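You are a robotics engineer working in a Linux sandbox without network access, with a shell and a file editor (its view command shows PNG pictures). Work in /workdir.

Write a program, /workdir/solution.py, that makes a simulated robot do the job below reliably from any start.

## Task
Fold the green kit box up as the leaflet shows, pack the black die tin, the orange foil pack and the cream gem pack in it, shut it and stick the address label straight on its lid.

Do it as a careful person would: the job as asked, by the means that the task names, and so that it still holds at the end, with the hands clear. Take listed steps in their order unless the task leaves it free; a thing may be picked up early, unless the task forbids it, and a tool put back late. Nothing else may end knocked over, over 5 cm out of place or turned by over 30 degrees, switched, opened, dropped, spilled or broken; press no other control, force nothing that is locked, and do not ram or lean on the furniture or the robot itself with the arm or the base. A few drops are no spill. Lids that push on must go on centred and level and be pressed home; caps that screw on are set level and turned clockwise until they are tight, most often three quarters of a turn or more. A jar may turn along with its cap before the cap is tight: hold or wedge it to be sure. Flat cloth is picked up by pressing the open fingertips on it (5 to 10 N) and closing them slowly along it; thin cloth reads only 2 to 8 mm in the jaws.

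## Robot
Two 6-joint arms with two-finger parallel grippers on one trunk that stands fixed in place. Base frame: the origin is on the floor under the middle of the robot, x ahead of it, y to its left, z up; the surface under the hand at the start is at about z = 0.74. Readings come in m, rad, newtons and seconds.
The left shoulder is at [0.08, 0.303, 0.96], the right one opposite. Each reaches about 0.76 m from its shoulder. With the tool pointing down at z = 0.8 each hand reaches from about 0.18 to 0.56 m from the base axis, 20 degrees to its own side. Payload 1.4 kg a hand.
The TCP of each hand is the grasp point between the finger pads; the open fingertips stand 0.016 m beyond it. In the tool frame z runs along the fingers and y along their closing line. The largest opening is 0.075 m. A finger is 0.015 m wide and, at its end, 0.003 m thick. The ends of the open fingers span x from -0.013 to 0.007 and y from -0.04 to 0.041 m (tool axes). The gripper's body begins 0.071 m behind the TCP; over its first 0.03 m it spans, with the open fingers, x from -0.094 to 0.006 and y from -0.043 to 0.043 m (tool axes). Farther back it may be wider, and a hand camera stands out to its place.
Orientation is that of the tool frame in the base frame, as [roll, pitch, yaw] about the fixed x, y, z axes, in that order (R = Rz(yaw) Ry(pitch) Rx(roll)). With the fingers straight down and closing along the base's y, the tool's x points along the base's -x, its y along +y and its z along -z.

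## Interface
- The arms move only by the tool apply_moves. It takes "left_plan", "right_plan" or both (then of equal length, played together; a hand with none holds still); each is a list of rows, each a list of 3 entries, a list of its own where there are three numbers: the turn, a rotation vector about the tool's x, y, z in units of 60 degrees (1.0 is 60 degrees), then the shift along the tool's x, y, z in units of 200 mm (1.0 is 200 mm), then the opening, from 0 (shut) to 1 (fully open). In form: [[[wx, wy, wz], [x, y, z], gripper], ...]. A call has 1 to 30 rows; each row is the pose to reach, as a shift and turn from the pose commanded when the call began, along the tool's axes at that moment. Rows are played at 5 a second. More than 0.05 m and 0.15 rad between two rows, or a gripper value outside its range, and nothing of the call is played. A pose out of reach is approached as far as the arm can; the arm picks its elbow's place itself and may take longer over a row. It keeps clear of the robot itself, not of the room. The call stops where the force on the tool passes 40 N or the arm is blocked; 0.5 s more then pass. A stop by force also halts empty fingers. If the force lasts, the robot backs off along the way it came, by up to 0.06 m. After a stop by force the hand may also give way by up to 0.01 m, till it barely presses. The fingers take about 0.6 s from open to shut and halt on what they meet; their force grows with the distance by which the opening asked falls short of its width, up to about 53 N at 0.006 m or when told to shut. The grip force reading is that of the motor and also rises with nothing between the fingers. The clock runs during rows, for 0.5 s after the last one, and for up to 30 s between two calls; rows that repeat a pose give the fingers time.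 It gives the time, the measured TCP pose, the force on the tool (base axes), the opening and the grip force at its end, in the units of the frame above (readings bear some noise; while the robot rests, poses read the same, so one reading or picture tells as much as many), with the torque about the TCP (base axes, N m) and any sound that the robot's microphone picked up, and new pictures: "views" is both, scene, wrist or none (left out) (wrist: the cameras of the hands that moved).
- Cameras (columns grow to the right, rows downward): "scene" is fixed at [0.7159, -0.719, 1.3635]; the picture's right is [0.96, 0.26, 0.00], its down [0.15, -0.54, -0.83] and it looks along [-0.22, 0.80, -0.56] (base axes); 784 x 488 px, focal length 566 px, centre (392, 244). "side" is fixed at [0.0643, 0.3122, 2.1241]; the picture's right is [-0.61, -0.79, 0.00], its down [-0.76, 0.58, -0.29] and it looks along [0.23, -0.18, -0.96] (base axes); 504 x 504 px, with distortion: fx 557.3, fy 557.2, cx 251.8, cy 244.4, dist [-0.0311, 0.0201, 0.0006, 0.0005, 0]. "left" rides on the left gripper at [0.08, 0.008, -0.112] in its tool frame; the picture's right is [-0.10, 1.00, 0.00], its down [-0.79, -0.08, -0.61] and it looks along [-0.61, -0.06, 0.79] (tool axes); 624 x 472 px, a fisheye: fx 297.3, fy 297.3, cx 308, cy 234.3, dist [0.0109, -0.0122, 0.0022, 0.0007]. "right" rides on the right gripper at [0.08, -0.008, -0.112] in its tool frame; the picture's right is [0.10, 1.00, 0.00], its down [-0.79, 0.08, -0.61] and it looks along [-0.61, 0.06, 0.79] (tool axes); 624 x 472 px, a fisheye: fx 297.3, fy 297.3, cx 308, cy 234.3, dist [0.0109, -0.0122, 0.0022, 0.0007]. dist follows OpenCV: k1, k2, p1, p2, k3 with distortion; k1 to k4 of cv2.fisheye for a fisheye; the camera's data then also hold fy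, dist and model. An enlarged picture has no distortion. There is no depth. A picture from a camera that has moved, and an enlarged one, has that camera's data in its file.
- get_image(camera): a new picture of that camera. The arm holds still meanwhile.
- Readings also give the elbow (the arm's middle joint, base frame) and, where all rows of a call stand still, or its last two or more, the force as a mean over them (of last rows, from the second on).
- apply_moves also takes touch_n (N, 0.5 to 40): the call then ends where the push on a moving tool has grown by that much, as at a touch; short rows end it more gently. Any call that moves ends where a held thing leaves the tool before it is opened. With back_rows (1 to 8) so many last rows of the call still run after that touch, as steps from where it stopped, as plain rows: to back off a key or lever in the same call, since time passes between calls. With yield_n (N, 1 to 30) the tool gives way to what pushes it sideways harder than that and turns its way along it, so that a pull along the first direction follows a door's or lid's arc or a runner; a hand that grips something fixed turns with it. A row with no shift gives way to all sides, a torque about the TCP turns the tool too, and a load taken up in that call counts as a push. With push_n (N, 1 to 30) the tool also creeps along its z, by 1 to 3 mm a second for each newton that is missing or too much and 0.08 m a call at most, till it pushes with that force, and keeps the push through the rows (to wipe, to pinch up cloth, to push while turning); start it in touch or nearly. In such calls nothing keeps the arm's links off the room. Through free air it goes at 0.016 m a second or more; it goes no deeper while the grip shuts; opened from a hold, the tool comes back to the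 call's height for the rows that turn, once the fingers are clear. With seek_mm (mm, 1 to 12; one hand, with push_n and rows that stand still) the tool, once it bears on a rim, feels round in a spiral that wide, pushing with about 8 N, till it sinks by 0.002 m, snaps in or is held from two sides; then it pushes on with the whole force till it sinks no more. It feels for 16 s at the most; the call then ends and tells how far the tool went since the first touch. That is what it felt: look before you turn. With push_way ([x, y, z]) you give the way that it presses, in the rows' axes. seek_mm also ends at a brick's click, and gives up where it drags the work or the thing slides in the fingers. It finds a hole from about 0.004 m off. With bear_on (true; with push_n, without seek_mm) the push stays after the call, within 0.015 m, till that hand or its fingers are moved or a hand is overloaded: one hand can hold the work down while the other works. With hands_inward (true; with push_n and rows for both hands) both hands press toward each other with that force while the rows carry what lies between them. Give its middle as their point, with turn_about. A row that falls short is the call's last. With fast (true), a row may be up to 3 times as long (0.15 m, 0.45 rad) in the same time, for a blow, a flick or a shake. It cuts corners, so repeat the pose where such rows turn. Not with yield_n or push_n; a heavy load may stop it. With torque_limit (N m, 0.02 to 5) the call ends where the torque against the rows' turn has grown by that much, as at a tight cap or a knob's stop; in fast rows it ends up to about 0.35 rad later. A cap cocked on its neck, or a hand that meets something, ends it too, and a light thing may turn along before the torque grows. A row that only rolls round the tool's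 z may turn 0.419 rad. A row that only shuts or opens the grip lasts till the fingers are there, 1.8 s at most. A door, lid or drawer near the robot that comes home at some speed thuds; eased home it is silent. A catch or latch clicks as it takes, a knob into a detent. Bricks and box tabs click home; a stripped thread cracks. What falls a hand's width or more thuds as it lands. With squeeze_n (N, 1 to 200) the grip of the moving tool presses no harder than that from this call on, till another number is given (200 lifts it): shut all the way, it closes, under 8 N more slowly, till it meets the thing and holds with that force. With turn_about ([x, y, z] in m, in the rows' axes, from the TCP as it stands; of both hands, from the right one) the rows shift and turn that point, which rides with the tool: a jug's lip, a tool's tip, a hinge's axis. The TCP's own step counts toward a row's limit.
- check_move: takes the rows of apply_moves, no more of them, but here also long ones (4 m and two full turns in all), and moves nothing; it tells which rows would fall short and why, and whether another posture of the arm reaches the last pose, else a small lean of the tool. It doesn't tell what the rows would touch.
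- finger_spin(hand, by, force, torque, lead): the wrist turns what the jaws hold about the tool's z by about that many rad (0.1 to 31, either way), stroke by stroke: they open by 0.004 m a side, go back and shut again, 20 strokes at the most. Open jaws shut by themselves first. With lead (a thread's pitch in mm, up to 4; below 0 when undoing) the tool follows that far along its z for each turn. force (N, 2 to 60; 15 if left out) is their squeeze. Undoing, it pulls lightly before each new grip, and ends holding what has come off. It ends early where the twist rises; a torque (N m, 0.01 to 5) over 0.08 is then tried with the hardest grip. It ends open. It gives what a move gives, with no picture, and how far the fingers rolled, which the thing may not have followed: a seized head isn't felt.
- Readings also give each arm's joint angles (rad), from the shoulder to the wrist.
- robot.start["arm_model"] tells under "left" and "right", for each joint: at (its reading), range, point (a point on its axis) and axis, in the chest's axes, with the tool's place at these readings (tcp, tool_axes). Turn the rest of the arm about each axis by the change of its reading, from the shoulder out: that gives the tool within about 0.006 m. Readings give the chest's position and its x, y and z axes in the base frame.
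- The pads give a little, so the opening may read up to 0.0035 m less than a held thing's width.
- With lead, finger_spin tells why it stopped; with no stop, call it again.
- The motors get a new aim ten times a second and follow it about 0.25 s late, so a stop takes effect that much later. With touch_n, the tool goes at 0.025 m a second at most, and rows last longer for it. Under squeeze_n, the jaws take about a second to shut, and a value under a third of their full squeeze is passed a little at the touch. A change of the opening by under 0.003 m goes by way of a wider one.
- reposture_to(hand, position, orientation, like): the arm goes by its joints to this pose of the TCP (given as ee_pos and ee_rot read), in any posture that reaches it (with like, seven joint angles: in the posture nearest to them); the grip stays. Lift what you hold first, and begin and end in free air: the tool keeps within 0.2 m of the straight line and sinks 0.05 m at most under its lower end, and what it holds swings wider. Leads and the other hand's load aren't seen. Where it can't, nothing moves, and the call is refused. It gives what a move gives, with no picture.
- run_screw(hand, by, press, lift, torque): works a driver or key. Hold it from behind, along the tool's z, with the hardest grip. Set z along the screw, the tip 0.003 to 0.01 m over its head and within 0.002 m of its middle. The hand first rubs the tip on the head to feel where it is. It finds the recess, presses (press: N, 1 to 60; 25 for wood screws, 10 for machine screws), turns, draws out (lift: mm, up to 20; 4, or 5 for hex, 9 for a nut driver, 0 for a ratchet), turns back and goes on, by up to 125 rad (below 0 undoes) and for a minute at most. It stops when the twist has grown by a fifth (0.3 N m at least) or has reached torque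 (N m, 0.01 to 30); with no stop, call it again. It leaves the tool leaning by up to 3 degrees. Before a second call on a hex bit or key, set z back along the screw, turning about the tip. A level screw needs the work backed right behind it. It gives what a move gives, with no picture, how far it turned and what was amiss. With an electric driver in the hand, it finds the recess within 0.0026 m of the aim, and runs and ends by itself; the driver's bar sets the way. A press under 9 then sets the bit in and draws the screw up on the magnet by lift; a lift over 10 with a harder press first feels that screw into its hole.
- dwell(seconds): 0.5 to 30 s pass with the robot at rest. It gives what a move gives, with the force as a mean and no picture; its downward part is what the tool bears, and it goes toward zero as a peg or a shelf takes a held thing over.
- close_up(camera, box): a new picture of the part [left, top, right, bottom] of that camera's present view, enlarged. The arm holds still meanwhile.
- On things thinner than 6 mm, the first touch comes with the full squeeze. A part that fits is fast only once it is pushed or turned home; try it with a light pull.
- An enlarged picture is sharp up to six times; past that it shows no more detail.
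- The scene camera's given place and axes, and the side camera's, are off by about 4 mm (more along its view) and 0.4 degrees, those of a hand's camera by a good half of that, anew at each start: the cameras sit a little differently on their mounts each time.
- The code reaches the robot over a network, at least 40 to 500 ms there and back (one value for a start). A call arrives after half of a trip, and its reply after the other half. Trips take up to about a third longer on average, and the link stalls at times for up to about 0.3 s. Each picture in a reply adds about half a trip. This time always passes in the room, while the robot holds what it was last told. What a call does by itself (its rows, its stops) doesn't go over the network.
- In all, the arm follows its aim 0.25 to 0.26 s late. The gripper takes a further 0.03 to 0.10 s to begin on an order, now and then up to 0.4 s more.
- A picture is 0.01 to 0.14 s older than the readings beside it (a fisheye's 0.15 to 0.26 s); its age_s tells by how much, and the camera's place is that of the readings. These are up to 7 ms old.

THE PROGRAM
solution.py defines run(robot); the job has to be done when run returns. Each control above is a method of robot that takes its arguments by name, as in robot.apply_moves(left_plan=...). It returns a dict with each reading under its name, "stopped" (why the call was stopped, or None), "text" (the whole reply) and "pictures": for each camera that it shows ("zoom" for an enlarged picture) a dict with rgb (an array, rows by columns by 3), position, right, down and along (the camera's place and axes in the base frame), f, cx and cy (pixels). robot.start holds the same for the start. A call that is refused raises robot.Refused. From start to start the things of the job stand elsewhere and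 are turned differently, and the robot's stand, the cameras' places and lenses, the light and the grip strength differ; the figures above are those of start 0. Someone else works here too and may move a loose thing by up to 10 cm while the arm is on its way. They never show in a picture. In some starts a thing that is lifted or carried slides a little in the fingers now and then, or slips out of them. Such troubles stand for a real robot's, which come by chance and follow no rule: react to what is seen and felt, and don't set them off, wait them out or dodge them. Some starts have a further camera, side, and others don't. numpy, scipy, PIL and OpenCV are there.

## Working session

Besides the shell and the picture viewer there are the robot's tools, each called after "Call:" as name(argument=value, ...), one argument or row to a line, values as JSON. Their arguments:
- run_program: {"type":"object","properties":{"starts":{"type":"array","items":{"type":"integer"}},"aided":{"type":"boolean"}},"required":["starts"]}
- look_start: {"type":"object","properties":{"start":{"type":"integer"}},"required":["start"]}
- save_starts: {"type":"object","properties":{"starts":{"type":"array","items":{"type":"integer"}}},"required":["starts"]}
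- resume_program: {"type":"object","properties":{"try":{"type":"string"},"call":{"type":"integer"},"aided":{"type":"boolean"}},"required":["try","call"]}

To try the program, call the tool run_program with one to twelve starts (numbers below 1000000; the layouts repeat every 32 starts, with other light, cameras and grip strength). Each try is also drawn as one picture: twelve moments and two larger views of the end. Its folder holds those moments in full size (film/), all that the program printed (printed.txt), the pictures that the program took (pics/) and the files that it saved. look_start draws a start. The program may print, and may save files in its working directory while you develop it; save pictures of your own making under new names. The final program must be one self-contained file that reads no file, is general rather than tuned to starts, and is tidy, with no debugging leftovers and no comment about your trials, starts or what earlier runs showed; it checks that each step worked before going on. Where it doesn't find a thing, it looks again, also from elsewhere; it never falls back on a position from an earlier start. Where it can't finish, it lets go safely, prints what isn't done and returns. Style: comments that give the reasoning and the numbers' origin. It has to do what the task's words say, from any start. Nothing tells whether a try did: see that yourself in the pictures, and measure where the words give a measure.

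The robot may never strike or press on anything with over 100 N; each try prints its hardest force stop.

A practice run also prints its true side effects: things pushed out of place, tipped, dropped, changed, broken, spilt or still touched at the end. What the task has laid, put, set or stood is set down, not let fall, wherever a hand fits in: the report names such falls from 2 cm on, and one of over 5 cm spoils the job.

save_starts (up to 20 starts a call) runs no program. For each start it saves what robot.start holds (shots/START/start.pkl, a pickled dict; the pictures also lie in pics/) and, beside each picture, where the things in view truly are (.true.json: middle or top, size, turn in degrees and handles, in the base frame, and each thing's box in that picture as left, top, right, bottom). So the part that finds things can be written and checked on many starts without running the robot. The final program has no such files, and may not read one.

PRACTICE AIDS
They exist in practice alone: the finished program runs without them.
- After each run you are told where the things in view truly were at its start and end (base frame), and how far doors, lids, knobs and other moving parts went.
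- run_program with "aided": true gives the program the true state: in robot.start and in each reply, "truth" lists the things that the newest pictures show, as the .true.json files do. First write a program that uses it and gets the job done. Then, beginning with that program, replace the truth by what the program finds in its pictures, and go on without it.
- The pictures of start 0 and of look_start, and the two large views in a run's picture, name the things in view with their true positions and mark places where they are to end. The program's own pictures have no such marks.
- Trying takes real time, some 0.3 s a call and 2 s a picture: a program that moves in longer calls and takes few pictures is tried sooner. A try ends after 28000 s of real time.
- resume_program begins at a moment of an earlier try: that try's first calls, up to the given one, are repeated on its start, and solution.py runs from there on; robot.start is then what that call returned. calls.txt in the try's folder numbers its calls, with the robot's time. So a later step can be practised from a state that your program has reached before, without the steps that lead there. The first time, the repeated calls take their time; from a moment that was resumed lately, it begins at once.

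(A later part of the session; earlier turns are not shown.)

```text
truly, at the end (base frame, m): green kit box middle [0.378, -0.031, 0.741], turned -92.0 degrees; black die tin middle [0.354, -0.05, 0.751], turned 91.0 degrees; green kit box inside top [0.382, -0.031, 0.743], turned -92.0 degrees; orange foil pack middle [0.417, -0.051, 0.752], turned 86.0 degrees; cream gem pack middle [0.363, 0.02, 0.751], turned 0.0 degrees; address label middle [0.386, -0.03, 0.81], turned -2.0 degrees; green kit box right wall top middle [0.375, -0.126, 0.811], turned to 89.1 degrees (shut 90.0, open 0.0); green kit box left wall top middle [0.381, 0.064, 0.811], turned to 88.5 degrees (shut 90.0, open 0.0); green kit box left front ear middle [0.347, 0.065, 0.774], turned to 89.6 degrees (shut 90.0, open 0.0); green kit box left outer wall middle [0.381, 0.068, 0.776], turned to 89.6 degrees (shut 90.0, open 0.0); green kit box right outer wall middle [0.374, -0.129, 0.776], turned to 89.6 degrees (shut 90.0, open 0.0); green kit box left inner wall middle [0.38, 0.061, 0.777], turned to 90.9 degrees (shut 90.0, open 0.0); green kit box right inner wall middle [0.375, -0.122, 0.777], turned to 90.3 degrees (shut 90.0, open 0.0); green kit box right lid wing middle [0.384, -0.118, 0.782], turned to 89.2 degrees (shut 90.0, open 0.0); green kit box left lid wing middle [0.389, 0.056, 0.782], turned to 89.2 degrees (shut 90.0, open 0.0); green kit box right back ear middle [0.412, -0.127, 0.777], turned to 89.5 degrees (shut 90.0, open 0.0)
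truly, parts that move: green kit box front wall turns from 90 (shut) to 0 (open) degrees: 0 at the start, 0 to 153.5 on the way, 90.7 at the end; green kit box left front ear turns from 90 (shut) to 0 (open) degrees: -0 at the start, -53.1 to 166.5 on the way, 89.6 at the end; green kit box left outer wall turns from 90 (shut) to 0 (open) degrees: 0 at the start, -0.1 to 90.4 on the way, 89.6 at the end; green kit box right front ear turns from 90 (shut) to 0 (open) degrees: -0 at the start, -53.1 to 164.9 on the way, 89.5 at the end; green kit box left wall top turns from 90 (shut) to 0 (open) degrees: 0 at the start, -0.9 to 89.9 on the way, 88.5 at the end; green kit box right outer wall turns from 90 (shut) to 0 (open) degrees: 0 at the start, -0.1 to 90.4 on the way, 89.6 at the end; green kit box left inner wall turns from 90 (shut) to 0 (open) degrees: 0 at the start, 0 to 137.1 on the way, 90.9 at the end; green kit box back wall turns from 90 (shut) to 0 (open) degrees: -0 at the start, -0.2 to 89.1 on the way, 84.3 at the end
Done: find the blank.
Done: turn it to face the robot.
Done: lift the edges of its sides.
Done: raise the front wall.
Done: turn in the ears.
Done: raise the back wall and lock the right side.
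Done: lock the left side.
Done: pack the goods.
Done: fold the flap and the wings.
Done: shut the lid.
Done: stick the label on.
The box is folded, packed, shut and labelled.

start 131: the program ran to its end; ended at 969 s after 480 calls; force stops 0; side effects: none; picture: runs/107_start131/film.png
truly, at the start (base frame, m): green kit box middle [0.371, -0.044, 0.741], turned -144.0 degrees; black die tin middle [0.471, 0.325, 0.757], turned -73.0 degrees; green kit box inside top [0.373, -0.047, 0.743], turned -144.0 degrees; orange foil pack middle [0.378, 0.305, 0.758], turned -77.0 degrees; cream gem pack middle [0.29, 0.285, 0.757], turned -81.0 degrees; address label middle [0.403, -0.398, 0.815], turned -91.0 degrees; green kit box right outer wall middle [0.264, -0.123, 0.741], turned to 0.0 degrees (shut 90.0, open 0.0); green kit box right wall top middle [0.234, -0.145, 0.741], turned to 0.0 degrees (shut 90.0, open 0.0); green kit box right front ear middle [0.216, -0.04, 0.741], turned to -0.0 degrees (shut 90.0, open 0.0); green kit box right inner wall middle [0.204, -0.167, 0.741], turned to 0.0 degrees (shut 90.0, open 0.0); green kit box left front ear middle [0.413, 0.105, 0.741], turned to -0.0 degrees (shut 90.0, open 0.0); green kit box front wall middle [0.314, 0.033, 0.741], turned to 0.0 degrees (shut 90.0, open 0.0); green kit box right back ear middle [0.329, -0.193, 0.741], turned to 0.0 degrees (shut 90.0, open 0.0); kit goods board middle [0.378, 0.305, 0.744], turned -77.0 degrees; green kit box back wall middle [0.428, -0.121, 0.741], turned to -0.0 degrees (shut 90.0, open 0.0); green kit box left outer wall middle [0.478, 0.035, 0.741], turned to 0.0 degrees (shut 90.0, open 0.0)
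truly, at the end (base frame, m): green kit box middle [0.383, -0.038, 0.741], turned -93.0 degrees; black die tin middle [0.357, -0.062, 0.751], turned 87.0 degrees; green kit box inside top [0.387, -0.038, 0.743], turned -93.0 degrees; orange foil pack middle [0.422, -0.06, 0.752], turned 85.0 degrees; address label middle [0.39, -0.036, 0.81], turned -3.0 degrees; green kit box left wall top middle [0.387, 0.057, 0.811], turned to 89.2 degrees (shut 90.0, open 0.0); green kit box right wall top middle [0.379, -0.133, 0.811], turned to 89.8 degrees (shut 90.0, open 0.0); green kit box left front ear middle [0.354, 0.059, 0.775], turned to 89.6 degrees (shut 90.0, open 0.0); green kit box left outer wall middle [0.387, 0.061, 0.776], turned to 89.6 degrees (shut 90.0, open 0.0); green kit box right outer wall middle [0.379, -0.136, 0.776], turned to 89.6 degrees (shut 90.0, open 0.0); green kit box right front ear middle [0.345, -0.131, 0.775], turned to 89.6 degrees (shut 90.0, open 0.0); green kit box left inner wall middle [0.387, 0.054, 0.777], turned to 90.2 degrees (shut 90.0, open 0.0); green kit box left lid wing middle [0.396, 0.049, 0.782], turned to 90.0 degrees (shut 90.0, open 0.0); green kit box right inner wall middle [0.379, -0.129, 0.777], turned to 89.6 degrees (shut 90.0, open 0.0); green kit box right lid wing middle [0.388, -0.125, 0.782], turned to 90.7 degrees (shut 90.0, open 0.0); green kit box left back ear middle [0.424, 0.056, 0.777], turned to 89.5 degrees (shut 90.0, open 0.0)
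truly, parts that move: green kit box right outer wall turns from 90 (shut) to 0 (open) degrees: 0 at the start, -0.1 to 90.4 on the way, 89.6 at the end; green kit box right wall top turns from 90 (shut) to 0 (open) degrees: 0 at the start, 0 to 91.2 on the way, 89.8 at the end; green kit box right front ear turns from 90 (shut) to 0 (open) degrees: -0 at the start, -59 to 167.5 on the way, 89.6 at the end; green kit box right inner wall turns from 90 (shut) to 0 (open) degrees: 0 at the start, 0 to 139.6 on the way, 89.6 at the end; green kit box left front ear turns from 90 (shut) to 0 (open) degrees: -0 at the start, -59 to 163.6 on the way, 89.6 at the end; green kit box front wall turns from 90 (shut) to 0 (open) degrees: 0 at the start, 0 to 155.2 on the way, 90.4 at the end; green kit box right back ear turns from 90 (shut) to 0 (open) degrees: 0 at the start, 0 to 151.9 on the way, 89.5 at the end; green kit box back wall turns from 90 (shut) to 0 (open) degrees: -0 at the start, -0.1 to 89.5 on the way, 84.4 at the end
Done: find the blank.
Done: turn it to face the robot.
Done: lift the edges of its sides.
Done: raise the front wall.
Done: turn in the ears.
Done: raise the back wall and lock the right side.
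Done: lock the left side.
Done: pack the goods.
Done: fold the flap and the wings.
Done: shut the lid.
Done: stick the label on.
The box is folded, packed, shut and labelled.

start 132: the program ran to its end; ended at 762 s after 502 calls; force stops 0; side effects: none; picture: runs/107_start132/film.png
truly, at the start (base frame, m): green kit box middle [0.495, -0.141, 0.741], turned 95.0 degrees; black die tin middle [0.392, 0.43, 0.757], turned 28.0 degrees; green kit box inside top [0.491, -0.141, 0.743], turned 95.0 degrees; orange foil pack middle [0.432, 0.344, 0.758], turned 25.0 degrees; cream gem pack middle [0.469, 0.262, 0.757], turned 21.0 degrees; address label middle [0.384, -0.495, 0.815], turned -75.0 degrees; green kit box right lid wing middle [0.296, -0.044, 0.741], turned to 0.0 degrees (shut 90.0, open 0.0); green kit box lid middle [0.305, -0.156, 0.741], turned to 0.0 degrees (shut 90.0, open 0.0); green kit box right back ear middle [0.391, -0.027, 0.741], turned to 0.0 degrees (shut 90.0, open 0.0); green kit box back wall middle [0.399, -0.149, 0.741], turned to -0.0 degrees (shut 90.0, open 0.0); green kit box tuck flap middle [0.215, -0.164, 0.741], turned to -0.0 degrees (shut 90.0, open 0.0); green kit box right inner wall middle [0.478, 0.066, 0.741], turned to 0.0 degrees (shut 90.0, open 0.0); green kit box left lid wing middle [0.314, -0.269, 0.741], turned to 0.0 degrees (shut 90.0, open 0.0); green kit box right outer wall middle [0.484, -0.009, 0.741], turned to 0.0 degrees (shut 90.0, open 0.0); green kit box right wall top middle [0.481, 0.029, 0.741], turned to 0.0 degrees (shut 90.0, open 0.0); green kit box left back ear middle [0.41, -0.271, 0.741], turned to 0.0 degrees (shut 90.0, open 0.0)
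truly, at the end (base frame, m): green kit box middle [0.397, -0.033, 0.741], turned -92.0 degrees; black die tin middle [0.373, -0.051, 0.751], turned -93.0 degrees; orange foil pack middle [0.438, -0.053, 0.752], turned -93.0 degrees; address label middle [0.404, -0.032, 0.81], turned -2.0 degrees; green kit box right wall top middle [0.394, -0.128, 0.811], turned to 88.8 degrees (shut 90.0, open 0.0); green kit box left wall top middle [0.399, 0.062, 0.811], turned to 88.9 degrees (shut 90.0, open 0.0); green kit box right outer wall middle [0.394, -0.131, 0.776], turned to 89.6 degrees (shut 90.0, open 0.0); green kit box left front ear middle [0.366, 0.063, 0.774], turned to 89.6 degrees (shut 90.0, open 0.0); green kit box right front ear middle [0.36, -0.127, 0.774], turned to 89.6 degrees (shut 90.0, open 0.0); green kit box left outer wall middle [0.4, 0.066, 0.776], turned to 89.6 degrees (shut 90.0, open 0.0); green kit box right inner wall middle [0.394, -0.124, 0.777], turned to 90.6 degrees (shut 90.0, open 0.0); green kit box right lid wing middle [0.403, -0.12, 0.782], turned to 90.6 degrees (shut 90.0, open 0.0); green kit box left inner wall middle [0.399, 0.059, 0.777], turned to 90.5 degrees (shut 90.0, open 0.0); green kit box left lid wing middle [0.408, 0.054, 0.782], turned to 89.2 degrees (shut 90.0, open 0.0); green kit box right back ear middle [0.431, -0.129, 0.777], turned to 89.5 degrees (shut 90.0, open 0.0); green kit box left back ear middle [0.437, 0.061, 0.777], turned to 89.5 degrees (shut 90.0, open 0.0)
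truly, parts that move: green kit box right lid wing turns from 90 (shut) to 0 (open) degrees: 0 at the start, 0 to 158.9 on the way, 90.6 at the end; green kit box lid turns from 90 (shut) to 0 (open) degrees: 0 at the start, -4.3 to 97.9 on the way, 97.9 at the end; green kit box right back ear turns from 90 (shut) to 0 (open) degrees: 0 at the start, 0 to 153 on the way, 89.5 at the end; green kit box back wall turns from 90 (shut) to 0 (open) degrees: -0 at the start, -0.1 to 89.2 on the way, 84.3 at the end; green kit box tuck flap turns from 90 (shut) to 0 (open) degrees: -0 at the start, -0.1 to 119.8 on the way, 81.1 at the end; green kit box right inner wall turns from 90 (shut) to 0 (open) degrees: 0 at the start, 0 to 140 on the way, 90.6 at the end; green kit box left lid wing turns from 90 (shut) to 0 (open) degrees: 0 at the start, 0 to 150.6 on the way, 89.2 at the end; green kit box right outer wall turns from 90 (shut) to 0 (open) degrees: 0 at the start, -0.1 to 90.4 on the way, 89.6 at the end
Done: find the blank.
Done: turn it to face the robot.
Done: lift the edges of its sides.
Done: raise the front wall.
Done: turn in the ears.
Done: raise the back wall and lock the right side.
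Done: lock the left side.
Done: pack the goods.
Done: fold the flap and the wings.
Done: shut the lid.
Done: stick the label on.
The box is folded, packed, shut and labelled.

start 133: the program ran to its end; ended at 776 s after 468 calls; force stops 0; side effects: none; picture: runs/107_start133/film.png
truly, at the start (base frame, m): green kit box middle [0.387, 0.028, 0.741], turned -84.0 degrees; black die tin middle [0.506, 0.355, 0.757], turned -84.0 degrees; green kit box inside top [0.391, 0.028, 0.743], turned -84.0 degrees; orange foil pack middle [0.411, 0.351, 0.758], turned -87.0 degrees; cream gem pack middle [0.321, 0.347, 0.757], turned -91.0 degrees; address label middle [0.447, -0.397, 0.815], turned -86.0 degrees; green kit box left inner wall middle [0.365, 0.235, 0.741], turned to 0.0 degrees (shut 90.0, open 0.0); green kit box left wall top middle [0.369, 0.198, 0.741], turned to 0.0 degrees (shut 90.0, open 0.0); green kit box right front ear middle [0.306, -0.104, 0.741], turned to -0.0 degrees (shut 90.0, open 0.0); green kit box front wall middle [0.292, 0.018, 0.741], turned to 0.0 degrees (shut 90.0, open 0.0); green kit box left outer wall middle [0.373, 0.16, 0.741], turned to 0.0 degrees (shut 90.0, open 0.0); green kit box left front ear middle [0.28, 0.14, 0.741], turned to -0.0 degrees (shut 90.0, open 0.0); kit goods board middle [0.411, 0.351, 0.744], turned -87.0 degrees; green kit box right outer wall middle [0.401, -0.104, 0.741], turned to 0.0 degrees (shut 90.0, open 0.0); green kit box right wall top middle [0.405, -0.142, 0.741], turned to 0.0 degrees (shut 90.0, open 0.0); green kit box left back ear middle [0.469, 0.16, 0.741], turned to 0.0 degrees (shut 90.0, open 0.0)
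truly, at the end (base frame, m): green kit box middle [0.385, 0.01, 0.741], turned -92.0 degrees; black die tin middle [0.362, -0.008, 0.751], turned 89.0 degrees; green kit box inside top [0.389, 0.009, 0.743], turned -92.0 degrees; orange foil pack middle [0.425, -0.007, 0.752], turned 86.0 degrees; cream gem pack middle [0.372, 0.064, 0.751], turned -180.0 degrees; address label middle [0.392, 0.01, 0.81], turned -3.0 degrees; green kit box left wall top middle [0.388, 0.105, 0.811], turned to 88.6 degrees (shut 90.0, open 0.0); green kit box right wall top middle [0.381, -0.086, 0.811], turned to 88.8 degrees (shut 90.0, open 0.0); green kit box left front ear middle [0.354, 0.106, 0.775], turned to 89.5 degrees (shut 90.0, open 0.0); green kit box left outer wall middle [0.388, 0.108, 0.776], turned to 89.6 degrees (shut 90.0, open 0.0); green kit box right outer wall middle [0.381, -0.089, 0.776], turned to 89.6 degrees (shut 90.0, open 0.0); green kit box right front ear middle [0.347, -0.084, 0.775], turned to 89.5 degrees (shut 90.0, open 0.0); green kit box left inner wall middle [0.388, 0.101, 0.777], turned to 90.8 degrees (shut 90.0, open 0.0); green kit box right inner wall middle [0.381, -0.082, 0.777], turned to 90.6 degrees (shut 90.0, open 0.0); green kit box left lid wing middle [0.397, 0.097, 0.782], turned to 89.3 degrees (shut 90.0, open 0.0); green kit box right lid wing middle [0.39, -0.078, 0.782], turned to 89.8 degrees (shut 90.0, open 0.0)
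truly, parts that move: green kit box left inner wall turns from 90 (shut) to 0 (open) degrees: 0 at the start, 0 to 136.9 on the way, 90.8 at the end; green kit box left wall top turns from 90 (shut) to 0 (open) degrees: 0 at the start, -0.9 to 89.8 on the way, 88.6 at the end; green kit box right front ear turns from 90 (shut) to 0 (open) degrees: -0 at the start, -40.4 to 160.9 on the way, 89.5 at the end; green kit box front wall turns from 90 (shut) to 0 (open) degrees: 0 at the start, 0 to 150.1 on the way, 90 at the end; green kit box left outer wall turns from 90 (shut) to 0 (open) degrees: 0 at the start, -0.1 to 90.4 on the way, 89.6 at the end; green kit box left front ear turns from 90 (shut) to 0 (open) degrees: -0 at the start, -40.4 to 164.5 on the way, 89.5 at the end; green kit box right outer wall turns from 90 (shut) to 0 (open) degrees: 0 at the start, -0.1 to 90.4 on the way, 89.6 at the end; green kit box right wall top turns from 90 (shut) to 0 (open) degrees: 0 at the start, -1.1 to 89.8 on the way, 88.8 at the end
Done: find the blank.
Done: turn it to face the robot.
Done: lift the edges of its sides.
Done: raise the front wall.
Done: turn in the ears.
Done: raise the back wall and lock the right side.
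Done: lock the left side.
Done: pack the goods.
Done: fold the flap and the wings.
Done: shut the lid.
Done: stick the label on.
The box is folded, packed, shut and labelled.

start 134: the program ran to its end; ended at 990 s after 541 calls; force stops 0; side effects: none; picture: runs/107_start134/film.png
truly, at the start (base frame, m): green kit box middle [0.487, -0.039, 0.741], turned 73.0 degrees; black die tin middle [0.462, 0.328, 0.757], turned -108.0 degrees; green kit box inside top [0.483, -0.038, 0.743], turned 73.0 degrees; orange foil pack middle [0.374, 0.364, 0.758], turned -112.0 degrees; cream gem pack middle [0.291, 0.398, 0.757], turned -116.0 degrees; address label middle [0.337, -0.424, 0.815], turned -112.0 degrees; green kit box left lid wing middle [0.271, -0.09, 0.741], turned to 0.0 degrees (shut 90.0, open 0.0); green kit box left back ear middle [0.36, -0.128, 0.741], turned to 0.0 degrees (shut 90.0, open 0.0); green kit box back wall middle [0.395, -0.01, 0.741], turned to -0.0 degrees (shut 90.0, open 0.0); green kit box lid middle [0.305, 0.018, 0.741], turned to 0.0 degrees (shut 90.0, open 0.0); green kit box right lid wing middle [0.338, 0.126, 0.741], turned to 0.0 degrees (shut 90.0, open 0.0); kit goods board middle [0.374, 0.364, 0.744], turned -112.0 degrees; green kit box left outer wall middle [0.447, -0.166, 0.741], turned to 0.0 degrees (shut 90.0, open 0.0); green kit box left wall top middle [0.436, -0.202, 0.741], turned to 0.0 degrees (shut 90.0, open 0.0); green kit box right back ear middle [0.433, 0.106, 0.741], turned to 0.0 degrees (shut 90.0, open 0.0); green kit box tuck flap middle [0.218, 0.045, 0.741], turned to -0.0 degrees (shut 90.0, open 0.0)
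truly, at the end (base frame, m): green kit box middle [0.371, -0.008, 0.741], turned -92.0 degrees; black die tin middle [0.348, -0.031, 0.751], turned 90.0 degrees; green kit box inside top [0.375, -0.009, 0.743], turned -92.0 degrees; orange foil pack middle [0.411, -0.029, 0.752], turned 87.0 degrees; cream gem pack middle [0.359, 0.045, 0.751], turned -180.0 degrees; address label middle [0.38, -0.007, 0.81], turned -3.0 degrees; green kit box right wall top middle [0.368, -0.104, 0.811], turned to 89.1 degrees (shut 90.0, open 0.0); green kit box left wall top middle [0.374, 0.087, 0.811], turned to 85.7 degrees (shut 90.0, open 0.0); green kit box left front ear middle [0.341, 0.088, 0.775], turned to 89.6 degrees (shut 90.0, open 0.0); green kit box right outer wall middle [0.368, -0.107, 0.776], turned to 89.6 degrees (shut 90.0, open 0.0); green kit box left outer wall middle [0.374, 0.09, 0.776], turned to 89.6 degrees (shut 90.0, open 0.0); green kit box right front ear middle [0.334, -0.102, 0.775], turned to 89.5 degrees (shut 90.0, open 0.0); green kit box right inner wall middle [0.368, -0.1, 0.777], turned to 90.3 degrees (shut 90.0, open 0.0); green kit box left inner wall middle [0.374, 0.083, 0.777], turned to 93.7 degrees (shut 90.0, open 0.0); green kit box right lid wing middle [0.377, -0.096, 0.782], turned to 89.2 degrees (shut 90.0, open 0.0); green kit box left lid wing middle [0.383, 0.079, 0.782], turned to 89.2 degrees (shut 90.0, open 0.0)
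truly, parts that move: green kit box left lid wing turns from 90 (shut) to 0 (open) degrees: 0 at the start, 0 to 149.1 on the way, 89.2 at the end; green kit box left back ear turns from 90 (shut) to 0 (open) degrees: 0 at the start, 0 to 154.3 on the way, 89.5 at the end; green kit box back wall turns from 90 (shut) to 0 (open) degrees: -0 at the start, -0.1 to 88.6 on the way, 84.3 at the end; green kit box lid turns from 90 (shut) to 0 (open) degrees: 0 at the start, -6.7 to 97.9 on the way, 97.9 at the end; green kit box right lid wing turns from 90 (shut) to 0 (open) degrees: 0 at the start, 0 to 151.4 on the way, 89.2 at the end; green kit box left outer wall turns from 90 (shut) to 0 (open) degrees: 0 at the start, -0.1 to 90.4 on the way, 89.6 at the end; green kit box left wall top turns from 90 (shut) to 0 (open) degrees: 0 at the start, -1.2 to 86.8 on the way, 85.7 at the end; green kit box right back ear turns from 90 (shut) to 0 (open) degrees: 0 at the start, 0 to 153.7 on the way, 89.5 at the end
Done: find the blank.
Done: turn it to face the robot.
Done: lift the edges of its sides.
Done: raise the front wall.
Done: turn in the ears.
Done: raise the back wall and lock the right side.
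Done: lock the left side.
Done: pack the goods.
Done: fold the flap and the wings.
Done: shut the lid.
Done: stick the label on.
The box is folded, packed, shut and labelled.

start 135: the program ran to its end; ended at 789 s after 526 calls; force stops 0; side effects: none; picture: runs/107_start135/film.png
truly, at the start (base frame, m): green kit box middle [0.427, 0.077, 0.741], turned -115.0 degrees; black die tin middle [0.474, 0.564, 0.757], turned 8.0 degrees; green kit box inside top [0.431, 0.076, 0.743], turned -115.0 degrees; orange foil pack middle [0.482, 0.47, 0.758], turned 5.0 degrees; cream gem pack middle [0.489, 0.38, 0.757], turned 1.0 degrees; address label middle [0.383, -0.275, 0.815], turned -114.0 degrees; label feeder middle [0.418, -0.291, 0.777], turned -114.0 degrees; green kit box right inner wall middle [0.338, -0.111, 0.741], turned to 0.0 degrees (shut 90.0, open 0.0); green kit box right wall top middle [0.354, -0.077, 0.741], turned to 0.0 degrees (shut 90.0, open 0.0); green kit box right outer wall middle [0.371, -0.043, 0.741], turned to 0.0 degrees (shut 90.0, open 0.0); green kit box right back ear middle [0.461, -0.074, 0.741], turned to 0.0 degrees (shut 90.0, open 0.0); kit goods board middle [0.482, 0.47, 0.744], turned 5.0 degrees; green kit box right lid wing middle [0.552, -0.106, 0.741], turned to 0.0 degrees (shut 90.0, open 0.0); green kit box right front ear middle [0.289, 0.007, 0.741], turned to -0.0 degrees (shut 90.0, open 0.0)
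truly, at the end (base frame, m): green kit box middle [0.405, 0.007, 0.741], turned -101.0 degrees; black die tin middle [0.378, -0.012, 0.751], turned -100.0 degrees; green kit box inside top [0.409, 0.006, 0.743], turned -101.0 degrees; orange foil pack middle [0.441, -0.02, 0.752], turned -103.0 degrees; cream gem pack middle [0.399, 0.06, 0.751], turned 171.0 degrees; address label middle [0.414, 0.005, 0.81], turned -11.0 degrees; green kit box right wall top middle [0.386, -0.087, 0.811], turned to 88.9 degrees (shut 90.0, open 0.0); green kit box left wall top middle [0.423, 0.1, 0.811], turned to 89.2 degrees (shut 90.0, open 0.0); label feeder middle [0.418, -0.291, 0.777], turned -114.0 degrees; green kit box left front ear middle [0.39, 0.107, 0.775], turned to 89.5 degrees (shut 90.0, open 0.0); green kit box right outer wall middle [0.386, -0.09, 0.776], turned to 89.6 degrees (shut 90.0, open 0.0); green kit box left outer wall middle [0.424, 0.103, 0.776], turned to 89.6 degrees (shut 90.0, open 0.0); green kit box right lid wing middle [0.395, -0.08, 0.782], turned to 90.2 degrees (shut 90.0, open 0.0); green kit box right inner wall middle [0.387, -0.083, 0.777], turned to 90.5 degrees (shut 90.0, open 0.0); green kit box right back ear middle [0.422, -0.094, 0.777], turned to 89.5 degrees (shut 90.0, open 0.0); green kit box right front ear middle [0.353, -0.08, 0.775], turned to 89.5 degrees (shut 90.0, open 0.0)
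truly, parts that move: green kit box right inner wall turns from 90 (shut) to 0 (open) degrees: 0 at the start, 0 to 139.2 on the way, 90.5 at the end; green kit box right wall top turns from 90 (shut) to 0 (open) degrees: 0 at the start, -1 to 90.1 on the way, 88.9 at the end; green kit box right outer wall turns from 90 (shut) to 0 (open) degrees: 0 at the start, -0.1 to 90.4 on the way, 89.6 at the end; green kit box right back ear turns from 90 (shut) to 0 (open) degrees: 0 at the start, 0 to 151.2 on the way, 89.5 at the end; green kit box right lid wing turns from 90 (shut) to 0 (open) degrees: 0 at the start, 0 to 158.8 on the way, 90.2 at the end; green kit box right front ear turns from 90 (shut) to 0 (open) degrees: -0 at the start, -43.4 to 164.1 on the way, 89.5 at the end; green kit box left front ear turns from 90 (shut) to 0 (open) degrees: -0 at the start, -43.4 to 166.3 on the way, 89.5 at the end; green kit box front wall turns from 90 (shut) to 0 (open) degrees: 0 at the start, 0 to 150.8 on the way, 89.6 at the end
Done: find the blank.
Done: turn it to face the robot.
Done: lift the edges of its sides.
Done: raise the front wall.
Done: turn in the ears.
Done: raise the back wall and lock the right side.
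Done: lock the left side.
Trouble with the die tin: stopped in row 8 (left hand): the held thing left the tool; the commanded pose is now the measured one.
Done: pack the goods.
Done: fold the flap and the wings.
Done: shut the lid.
Done: stick the label on.
The box is folded, packed, shut and labelled.

start 136: the program ran to its end; ended at 762 s after 490 calls; force stops 0; side effects: none; picture: runs/107_start136/film.png
truly, at the start (base frame, m): green kit box middle [0.382, -0.088, 0.741], turned -123.0 degrees; black die tin middle [0.44, 0.419, 0.757], turned 1.0 degrees; green kit box inside top [0.385, -0.091, 0.743], turned -123.0 degrees; orange foil pack middle [0.435, 0.324, 0.758], turned -3.0 degrees; cream gem pack middle [0.43, 0.234, 0.757], turned -7.0 degrees; address label middle [0.437, -0.481, 0.815], turned -91.0 degrees; green kit box front wall middle [0.302, -0.036, 0.741], turned to 0.0 degrees (shut 90.0, open 0.0); green kit box right front ear middle [0.236, -0.139, 0.741], turned to -0.0 degrees (shut 90.0, open 0.0); green kit box left front ear middle [0.37, 0.066, 0.741], turned to -0.0 degrees (shut 90.0, open 0.0); green kit box right outer wall middle [0.309, -0.2, 0.741], turned to 0.0 degrees (shut 90.0, open 0.0); green kit box back wall middle [0.463, -0.141, 0.741], turned to -0.0 degrees (shut 90.0, open 0.0); kit goods board middle [0.435, 0.324, 0.744], turned -3.0 degrees; green kit box right wall top middle [0.289, -0.232, 0.741], turned to 0.0 degrees (shut 90.0, open 0.0); green kit box left outer wall middle [0.455, 0.023, 0.741], turned to 0.0 degrees (shut 90.0, open 0.0); green kit box left inner wall middle [0.496, 0.086, 0.741], turned to 0.0 degrees (shut 90.0, open 0.0); green kit box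 left wall top middle [0.475, 0.055, 0.741], turned to 0.0 degrees (shut 90.0, open 0.0)
truly, at the end (base frame, m): green kit box middle [0.385, -0.037, 0.741], turned -92.0 degrees; black die tin middle [0.363, -0.059, 0.751], turned -91.0 degrees; green kit box inside top [0.389, -0.037, 0.743], turned -92.0 degrees; orange foil pack middle [0.423, -0.058, 0.752], turned -93.0 degrees; cream gem pack middle [0.373, 0.016, 0.751], turned 179.0 degrees; address label middle [0.394, -0.035, 0.81], turned -3.0 degrees; green kit box right wall top middle [0.382, -0.132, 0.811], turned to 89.2 degrees (shut 90.0, open 0.0); green kit box left wall top middle [0.389, 0.058, 0.811], turned to 88.2 degrees (shut 90.0, open 0.0); green kit box right outer wall middle [0.382, -0.135, 0.776], turned to 89.6 degrees (shut 90.0, open 0.0); green kit box left front ear middle [0.355, 0.059, 0.774], turned to 89.6 degrees (shut 90.0, open 0.0); green kit box right front ear middle [0.348, -0.131, 0.774], turned to 89.6 degrees (shut 90.0, open 0.0); green kit box left outer wall middle [0.389, 0.062, 0.776], turned to 89.6 degrees (shut 90.0, open 0.0); green kit box right inner wall middle [0.382, -0.128, 0.777], turned to 90.2 degrees (shut 90.0, open 0.0); green kit box right lid wing middle [0.391, -0.124, 0.782], turned to 90.3 degrees (shut 90.0, open 0.0); green kit box left inner wall middle [0.389, 0.054, 0.777], turned to 91.2 degrees (shut 90.0, open 0.0); green kit box left lid wing middle [0.398, 0.05, 0.782], turned to 89.2 degrees (shut 90.0, open 0.0)
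truly, parts that move: green kit box front wall turns from 90 (shut) to 0 (open) degrees: 0 at the start, 0 to 153.7 on the way, 90.4 at the end; green kit box right front ear turns from 90 (shut) to 0 (open) degrees: -0 at the start, -53.8 to 162.9 on the way, 89.6 at the end; green kit box left front ear turns from 90 (shut) to 0 (open) degrees: -0 at the start, -53.8 to 164.7 on the way, 89.6 at the end; green kit box right outer wall turns from 90 (shut) to 0 (open) degrees: 0 at the start, -0.1 to 90.4 on the way, 89.6 at the end; green kit box back wall turns from 90 (shut) to 0 (open) degrees: -0 at the start, -0.1 to 89.1 on the way, 84.3 at the end; green kit box right wall top turns from 90 (shut) to 0 (open) degrees: 0 at the start, 0 to 90.2 on the way, 89.2 at the end; green kit box left outer wall turns from 90 (shut) to 0 (open) degrees: 0 at the start, -0.1 to 90.4 on the way, 89.6 at the end; green kit box left inner wall turns from 90 (shut) to 0 (open) degrees: 0 at the start, 0 to 137.5 on the way, 91.2 at the end
Done: find the blank.
Done: turn it to face the robot.
Done: lift the edges of its sides.
Done: raise the front wall.
Done: turn in the ears.
Done: raise the back wall and lock the right side.
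Done: lock the left side.
Done: pack the goods.
Done: fold the flap and the wings.
Done: shut the lid.
Done: stick the label on.
The box is folded, packed, shut and labelled.

start 137: the program ran to its end; ended at 746 s after 504 calls; force stops 0; side effects: none; picture: runs/107_start137/film.png
truly, at the start (base frame, m): green kit box middle [0.337, 0.019, 0.741], turned -55.0 degrees; black die tin middle [0.322, 0.524, 0.757], turned 5.0 degrees; green kit box inside top [0.34, 0.021, 0.743], turned -55.0 degrees; orange foil pack middle [0.325, 0.429, 0.758], turned 2.0 degrees; cream gem pack middle [0.328, 0.339, 0.757], turned -2.0 degrees; address label middle [0.374, -0.312, 0.815], turned -90.0 degrees; green kit box front wall middle [0.258, -0.036, 0.741], turned to 0.0 degrees (shut 90.0, open 0.0); green kit box left front ear middle [0.189, 0.066, 0.741], turned to -0.0 degrees (shut 90.0, open 0.0); green kit box left outer wall middle [0.261, 0.128, 0.741], turned to -0.0 degrees (shut 90.0, open 0.0); green kit box right front ear middle [0.329, -0.136, 0.741], turned to -0.0 degrees (shut 90.0, open 0.0); green kit box left wall top middle [0.24, 0.159, 0.741], turned to 0.0 degrees (shut 90.0, open 0.0); green kit box back wall middle [0.416, 0.073, 0.741], turned to -0.0 degrees (shut 90.0, open 0.0); kit goods board middle [0.325, 0.429, 0.744], turned 2.0 degrees; green kit box right outer wall middle [0.413, -0.091, 0.741], turned to 0.0 degrees (shut 90.0, open 0.0); green kit box left back ear middle [0.345, 0.173, 0.741], turned to 0.0 degrees (shut 90.0, open 0.0); green kit box left inner wall middle [0.218, 0.19, 0.741], turned to 0.0 degrees (shut 90.0, open 0.0)
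truly, at the end (base frame, m): green kit box middle [0.412, 0.009, 0.741], turned -93.0 degrees; black die tin middle [0.388, -0.018, 0.751], turned -89.0 degrees; green kit box inside top [0.416, 0.009, 0.743], turned -93.0 degrees; orange foil pack middle [0.452, -0.013, 0.752], turned -95.0 degrees; cream gem pack middle [0.397, 0.058, 0.751], turned 179.0 degrees; address label middle [0.42, 0.01, 0.81], turned -3.0 degrees; green kit box left wall top middle [0.417, 0.104, 0.811], turned to 88.2 degrees (shut 90.0, open 0.0); green kit box right wall top middle [0.408, -0.086, 0.811], turned to 88.7 degrees (shut 90.0, open 0.0); green kit box left front ear middle [0.383, 0.106, 0.775], turned to 89.6 degrees (shut 90.0, open 0.0); green kit box left outer wall middle [0.417, 0.108, 0.776], turned to 89.6 degrees (shut 90.0, open 0.0); green kit box right outer wall middle [0.408, -0.089, 0.776], turned to 89.6 degrees (shut 90.0, open 0.0); green kit box left inner wall middle [0.416, 0.101, 0.777], turned to 91.2 degrees (shut 90.0, open 0.0); green kit box left lid wing middle [0.425, 0.096, 0.782], turned to 89.2 degrees (shut 90.0, open 0.0); green kit box right inner wall middle [0.408, -0.082, 0.777], turned to 90.7 degrees (shut 90.0, open 0.0); label feeder middle [0.411, -0.312, 0.777], turned -90.0 degrees; green kit box right lid wing middle [0.417, -0.078, 0.782], turned to 89.4 degrees (shut 90.0, open 0.0)
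truly, parts that move: green kit box front wall turns from 90 (shut) to 0 (open) degrees: 0 at the start, 0 to 146.5 on the way, 90.4 at the end; green kit box left front ear turns from 90 (shut) to 0 (open) degrees: -0 at the start, -27.7 to 168.3 on the way, 89.6 at the end; green kit box left outer wall turns from 90 (shut) to 0 (open) degrees: -0 at the start, -0.1 to 90.4 on the way, 89.6 at the end; green kit box right front ear turns from 90 (shut) to 0 (open) degrees: -0 at the start, -27.7 to 163.8 on the way, 89.5 at the end; green kit box left wall top turns from 90 (shut) to 0 (open) degrees: 0 at the start, -1.1 to 89.9 on the way, 88.2 at the end; green kit box back wall turns from 90 (shut) to 0 (open) degrees: -0 at the start, -0.1 to 89.5 on the way, 84.4 at the end; green kit box right outer wall turns from 90 (shut) to 0 (open) degrees: 0 at the start, -0.1 to 90.4 on the way, 89.6 at the end; green kit box left back ear turns from 90 (shut) to 0 (open) degrees: 0 at the start, 0 to 151.6 on the way, 89.5 at the end
Done: find the blank.
Done: turn it to face the robot.
Done: lift the edges of its sides.
Done: raise the front wall.
Done: turn in the ears.
Done: raise the back wall and lock the right side.
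Done: lock the left side.
Done: pack the goods.
Done: fold the flap and the wings.
Done: shut the lid.
Done: stick the label on.
The box is folded, packed, shut and labelled.

start 138: the program ran to its end; ended at 777 s after 528 calls; force stops 1, the hardest at 40 N; side effects: none; picture: runs/107_start138/film.png
truly, at the start (base frame, m): green kit box middle [0.326, 0.125, 0.741], turned -107.0 degrees; black die tin middle [0.295, 0.526, 0.757], turned 65.0 degrees; green kit box inside top [0.33, 0.124, 0.743], turned -107.0 degrees; orange foil pack middle [0.379, 0.48, 0.758], turned 61.0 degrees; cream gem pack middle [0.458, 0.437, 0.757], turned 58.0 degrees; address label middle [0.45, -0.319, 0.815], turned -74.0 degrees; green kit box right outer wall middle [0.287, -0.002, 0.741], turned to 0.0 degrees (shut 90.0, open 0.0); green kit box right wall top middle [0.276, -0.038, 0.741], turned to 0.0 degrees (shut 90.0, open 0.0); green kit box right front ear middle [0.199, 0.036, 0.741], turned to -0.0 degrees (shut 90.0, open 0.0); green kit box right inner wall middle [0.265, -0.074, 0.741], turned to 0.0 degrees (shut 90.0, open 0.0); green kit box right back ear middle [0.38, -0.02, 0.741], turned to 0.0 degrees (shut 90.0, open 0.0); kit goods board middle [0.379, 0.48, 0.744], turned 61.0 degrees; green kit box front wall middle [0.234, 0.154, 0.741], turned to 0.0 degrees (shut 90.0, open 0.0); green kit box left inner wall middle [0.387, 0.324, 0.741], turned to 0.0 degrees (shut 90.0, open 0.0); green kit box left front ear middle [0.272, 0.27, 0.741], turned to -0.0 degrees (shut 90.0, open 0.0); green kit box left wall top middle [0.376, 0.289, 0.741], turned to 0.0 degrees (shut 90.0, open 0.0)
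truly, at the end (base frame, m): green kit box middle [0.378, 0.01, 0.741], turned -94.0 degrees; black die tin middle [0.355, -0.007, 0.751], turned -92.0 degrees; green kit box inside top [0.382, 0.01, 0.743], turned -94.0 degrees; orange foil pack middle [0.417, -0.01, 0.752], turned -96.0 degrees; cream gem pack middle [0.366, 0.063, 0.751], turned -2.0 degrees; address label middle [0.385, 0.011, 0.81], turned -4.0 degrees; green kit box right wall top middle [0.371, -0.085, 0.811], turned to 89.9 degrees (shut 90.0, open 0.0); green kit box left wall top middle [0.384, 0.105, 0.811], turned to 89.4 degrees (shut 90.0, open 0.0); green kit box right outer wall middle [0.371, -0.088, 0.776], turned to 89.6 degrees (shut 90.0, open 0.0); green kit box right front ear middle [0.338, -0.082, 0.775], turned to 89.5 degrees (shut 90.0, open 0.0); green kit box left front ear middle [0.35, 0.107, 0.775], turned to 89.5 degrees (shut 90.0, open 0.0); green kit box left outer wall middle [0.384, 0.109, 0.776], turned to 89.6 degrees (shut 90.0, open 0.0); green kit box right inner wall middle [0.372, -0.081, 0.777], turned to 89.5 degrees (shut 90.0, open 0.0); green kit box right lid wing middle [0.381, -0.076, 0.782], turned to 91.7 degrees (shut 90.0, open 0.0); green kit box left inner wall middle [0.384, 0.101, 0.777], turned to 90.0 degrees (shut 90.0, open 0.0); green kit box left lid wing middle [0.392, 0.097, 0.782], turned to 89.2 degrees (shut 90.0, open 0.0)
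truly, parts that move: green kit box right outer wall turns from 90 (shut) to 0 (open) degrees: 0 at the start, -0.1 to 90.4 on the way, 89.6 at the end; green kit box right wall top turns from 90 (shut) to 0 (open) degrees: 0 at the start, -1.4 to 90.8 on the way, 89.9 at the end; green kit box right front ear turns from 90 (shut) to 0 (open) degrees: -0 at the start, -29.1 to 162.3 on the way, 89.5 at the end; green kit box right inner wall turns from 90 (shut) to 0 (open) degrees: 0 at the start, 0 to 138.5 on the way, 89.5 at the end; green kit box right back ear turns from 90 (shut) to 0 (open) degrees: 0 at the start, 0 to 151.8 on the way, 89.5 at the end; green kit box front wall turns from 90 (shut) to 0 (open) degrees: 0 at the start, 0 to 147.4 on the way, 90.4 at the end; green kit box left inner wall turns from 90 (shut) to 0 (open) degrees: 0 at the start, 0 to 136.1 on the way, 90 at the end; green kit box left front ear turns from 90 (shut) to 0 (open) degrees: -0 at the start, -29.1 to 166.8 on the way, 89.5 at the end
Done: find the blank.
Done: turn it to face the robot.
Trouble with the right inner wall: stopped in row 1 (right hand): the force on the tool passed its limit at 40 N (the readings are from after the stop); the commanded pose is now the measured one.
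Done: lift the edges of its sides.
Done: raise the front wall.
Done: turn in the ears.
Done: raise the back wall and lock the right side.
Done: lock the left side.
Done: pack the goods.
Done: fold the flap and the wings.
Done: shut the lid.
Done: stick the label on.
The box is folded, packed, shut and labelled.

start 139: the program ran to its end; ended at 933 s after 520 calls; force stops 0; side effects: none; picture: runs/107_start139/film.png
truly, at the start (base frame, m): green kit box middle [0.393, -0.132, 0.741], turned 40.0 degrees; black die tin middle [0.473, 0.474, 0.757], turned -36.0 degrees; green kit box inside top [0.39, -0.129, 0.743], turned 40.0 degrees; orange foil pack middle [0.412, 0.402, 0.758], turned -40.0 degrees; cream gem pack middle [0.354, 0.333, 0.757], turned -44.0 degrees; address label middle [0.385, -0.381, 0.815], turned -106.0 degrees; label feeder middle [0.421, -0.391, 0.777], turned -106.0 degrees; kit goods board middle [0.412, 0.402, 0.744], turned -40.0 degrees; green kit box left front ear middle [0.361, -0.284, 0.741], turned to -0.0 degrees (shut 90.0, open 0.0); green kit box left inner wall middle [0.234, -0.267, 0.741], turned to 0.0 degrees (shut 90.0, open 0.0); green kit box left wall top middle [0.263, -0.243, 0.741], turned to 0.0 degrees (shut 90.0, open 0.0); green kit box right lid wing middle [0.355, 0.086, 0.741], turned to 0.0 degrees (shut 90.0, open 0.0); green kit box left outer wall middle [0.291, -0.218, 0.741], turned to 0.0 degrees (shut 90.0, open 0.0); green kit box tuck flap middle [0.21, 0.082, 0.741], turned to -0.0 degrees (shut 90.0, open 0.0); green kit box right back ear middle [0.424, 0.019, 0.741], turned to 0.0 degrees (shut 90.0, open 0.0); green kit box lid middle [0.269, 0.013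, 0.741], turned to -0.0 degrees (shut 90.0, open 0.0)
truly, at the end (base frame, m): green kit box middle [0.397, -0.011, 0.741], turned -93.0 degrees; black die tin middle [0.375, -0.039, 0.751], turned -89.0 degrees; green kit box inside top [0.401, -0.012, 0.743], turned -93.0 degrees; orange foil pack middle [0.437, -0.031, 0.752], turned -95.0 degrees; cream gem pack middle [0.384, 0.041, 0.751], turned 179.0 degrees; address label middle [0.404, -0.01, 0.81], turned -4.0 degrees; green kit box right wall top middle [0.392, -0.106, 0.811], turned to 88.4 degrees (shut 90.0, open 0.0); green kit box left wall top middle [0.402, 0.084, 0.811], turned to 89.5 degrees (shut 90.0, open 0.0); green kit box left front ear middle [0.369, 0.086, 0.775], turned to 89.6 degrees (shut 90.0, open 0.0); green kit box right outer wall middle [0.392, -0.11, 0.776], turned to 89.6 degrees (shut 90.0, open 0.0); green kit box left outer wall middle [0.403, 0.087, 0.776], turned to 89.6 degrees (shut 90.0, open 0.0); green kit box right front ear middle [0.358, -0.104, 0.775], turned to 89.5 degrees (shut 90.0, open 0.0); green kit box right inner wall middle [0.392, -0.103, 0.777], turned to 91.0 degrees (shut 90.0, open 0.0); green kit box left inner wall middle [0.402, 0.08, 0.777], turned to 89.9 degrees (shut 90.0, open 0.0); green kit box right lid wing middle [0.401, -0.098, 0.782], turned to 91.0 degrees (shut 90.0, open 0.0); green kit box left lid wing middle [0.411, 0.075, 0.782], turned to 89.2 degrees (shut 90.0, open 0.0)
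truly, parts that move: green kit box left front ear turns from 90 (shut) to 0 (open) degrees: -0 at the start, -50.4 to 165.9 on the way, 89.6 at the end; green kit box left inner wall turns from 90 (shut) to 0 (open) degrees: 0 at the start, 0 to 136.5 on the way, 89.9 at the end; green kit box left wall top turns from 90 (shut) to 0 (open) degrees: 0 at the start, -1.3 to 90.7 on the way, 89.5 at the end; green kit box right lid wing turns from 90 (shut) to 0 (open) degrees: 0 at the start, 0 to 158.8 on the way, 91 at the end; green kit box left outer wall turns from 90 (shut) to 0 (open) degrees: 0 at the start, -0.1 to 90.4 on the way, 89.6 at the end; green kit box tuck flap turns from 90 (shut) to 0 (open) degrees: -0 at the start, -0.3 to 121.8 on the way, 81.2 at the end; green kit box right back ear turns from 90 (shut) to 0 (open) degrees: 0 at the start, 0 to 151.8 on the way, 89.5 at the end; green kit box lid turns from 90 (shut) to 0 (open) degrees: -0 at the start, -4.6 to 97.8 on the way, 97.8 at the end
Done: find the blank.
Done: turn it to face the robot.
Done: lift the edges of its sides.
Done: raise the front wall.
Done: turn in the ears.
Done: raise the back wall and lock the right side.
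Done: lock the left side.
Done: pack the goods.
Done: fold the flap and the wings.
Done: shut the lid.
Done: stick the label on.
The box is folded, packed, shut and labelled.
```

```bash
cd /workdir && cmp prog.py solution.py && cmp solution.py bak/unaided_107.py && echo same && wc solution.py && ls runs | grep '^107' && ls runs/107_start155 runs/107_start155/film
```

```text
same
  2271  14875 116989 solution.py
107_start130
107_start131
107_start132
107_start133
107_start134
107_start135
107_start136
107_start137
107_start138
107_start139
107_start146
107_start155
runs/107_start155:
calls.txt
film
film.png
pics
printed.txt
solution.py

runs/107_start155/film:
00_0s.png
01_87s.png
02_165s.png
03_335s.png
04_418s.png
05_499s.png
06_584s.png
07_700s.png
08_736s.png
09_798s.png
10_879s.png
11_936s.png
```

```bash
cd /workdir && cat dev/mont.py; for s in 155 135 138; do echo == $s; cat runs/107_start$s/printed.txt; done
```

```text
import sys, cv2, numpy as np
def mont(ims,cols,w,out='/tmp/a.png',labels=None):
    ims=[cv2.imread(i) if isinstance(i,str) else i for i in ims]
    ims=[cv2.resize(i,(w,int(i.shape[0]*w/i.shape[1])),interpolation=cv2.INTER_AREA if i.shape[1]>w else cv2.INTER_CUBIC) for i in ims]
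    if labels:
        for i,l in zip(ims,labels): cv2.putText(i,str(l),(4,16),0,0.55,(0,255,255),2)
    h=max(i.shape[0] for i in ims); rows=(len(ims)+cols-1)//cols
    W=np.zeros((rows*h,cols*w,3),np.uint8)
    for k,i in enumerate(ims): W[k//cols*h:k//cols*h+i.shape[0],k%cols*w:(k%cols+1)*w]=i
    cv2.imwrite(out,W)
if __name__=='__main__':
    fs=sys.argv[3:]
    mont(fs,int(sys.argv[1]),int(sys.argv[2]),labels=[f.split('/')[-1][:-4] for f in fs])
== 155
Done: find the blank.
Done: turn it to face the robot.
Done: lift the edges of its sides.
Done: raise the front wall.
Done: turn in the ears.
Done: raise the back wall and lock the right side.
Done: lock the left side.
Done: pack the goods.
Done: fold the flap and the wings.
Done: shut the lid.
Done: stick the label on.
The box is folded, packed, shut and labelled.
== 135
Done: find the blank.
Done: turn it to face the robot.
Done: lift the edges of its sides.
Done: raise the front wall.
Done: turn in the ears.
Done: raise the back wall and lock the right side.
Done: lock the left side.
Trouble with the die tin: stopped in row 8 (left hand): the held thing left the tool; the commanded pose is now the measured one.
Done: pack the goods.
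Done: fold the flap and the wings.
Done: shut the lid.
Done: stick the label on.
The box is folded, packed, shut and labelled.
== 138
Done: find the blank.
Done: turn it to face the robot.
Trouble with the right inner wall: stopped in row 1 (right hand): the force on the tool passed its limit at 40 N (the readings are from after the stop); the commanded pose is now the measured one.
Done: lift the edges of its sides.
Done: raise the front wall.
Done: turn in the ears.
Done: raise the back wall and lock the right side.
Done: lock the left side.
Done: pack the goods.
Done: fold the flap and the wings.
Done: shut the lid.
Done: stick the label on.
The box is folded, packed, shut and labelled.
```

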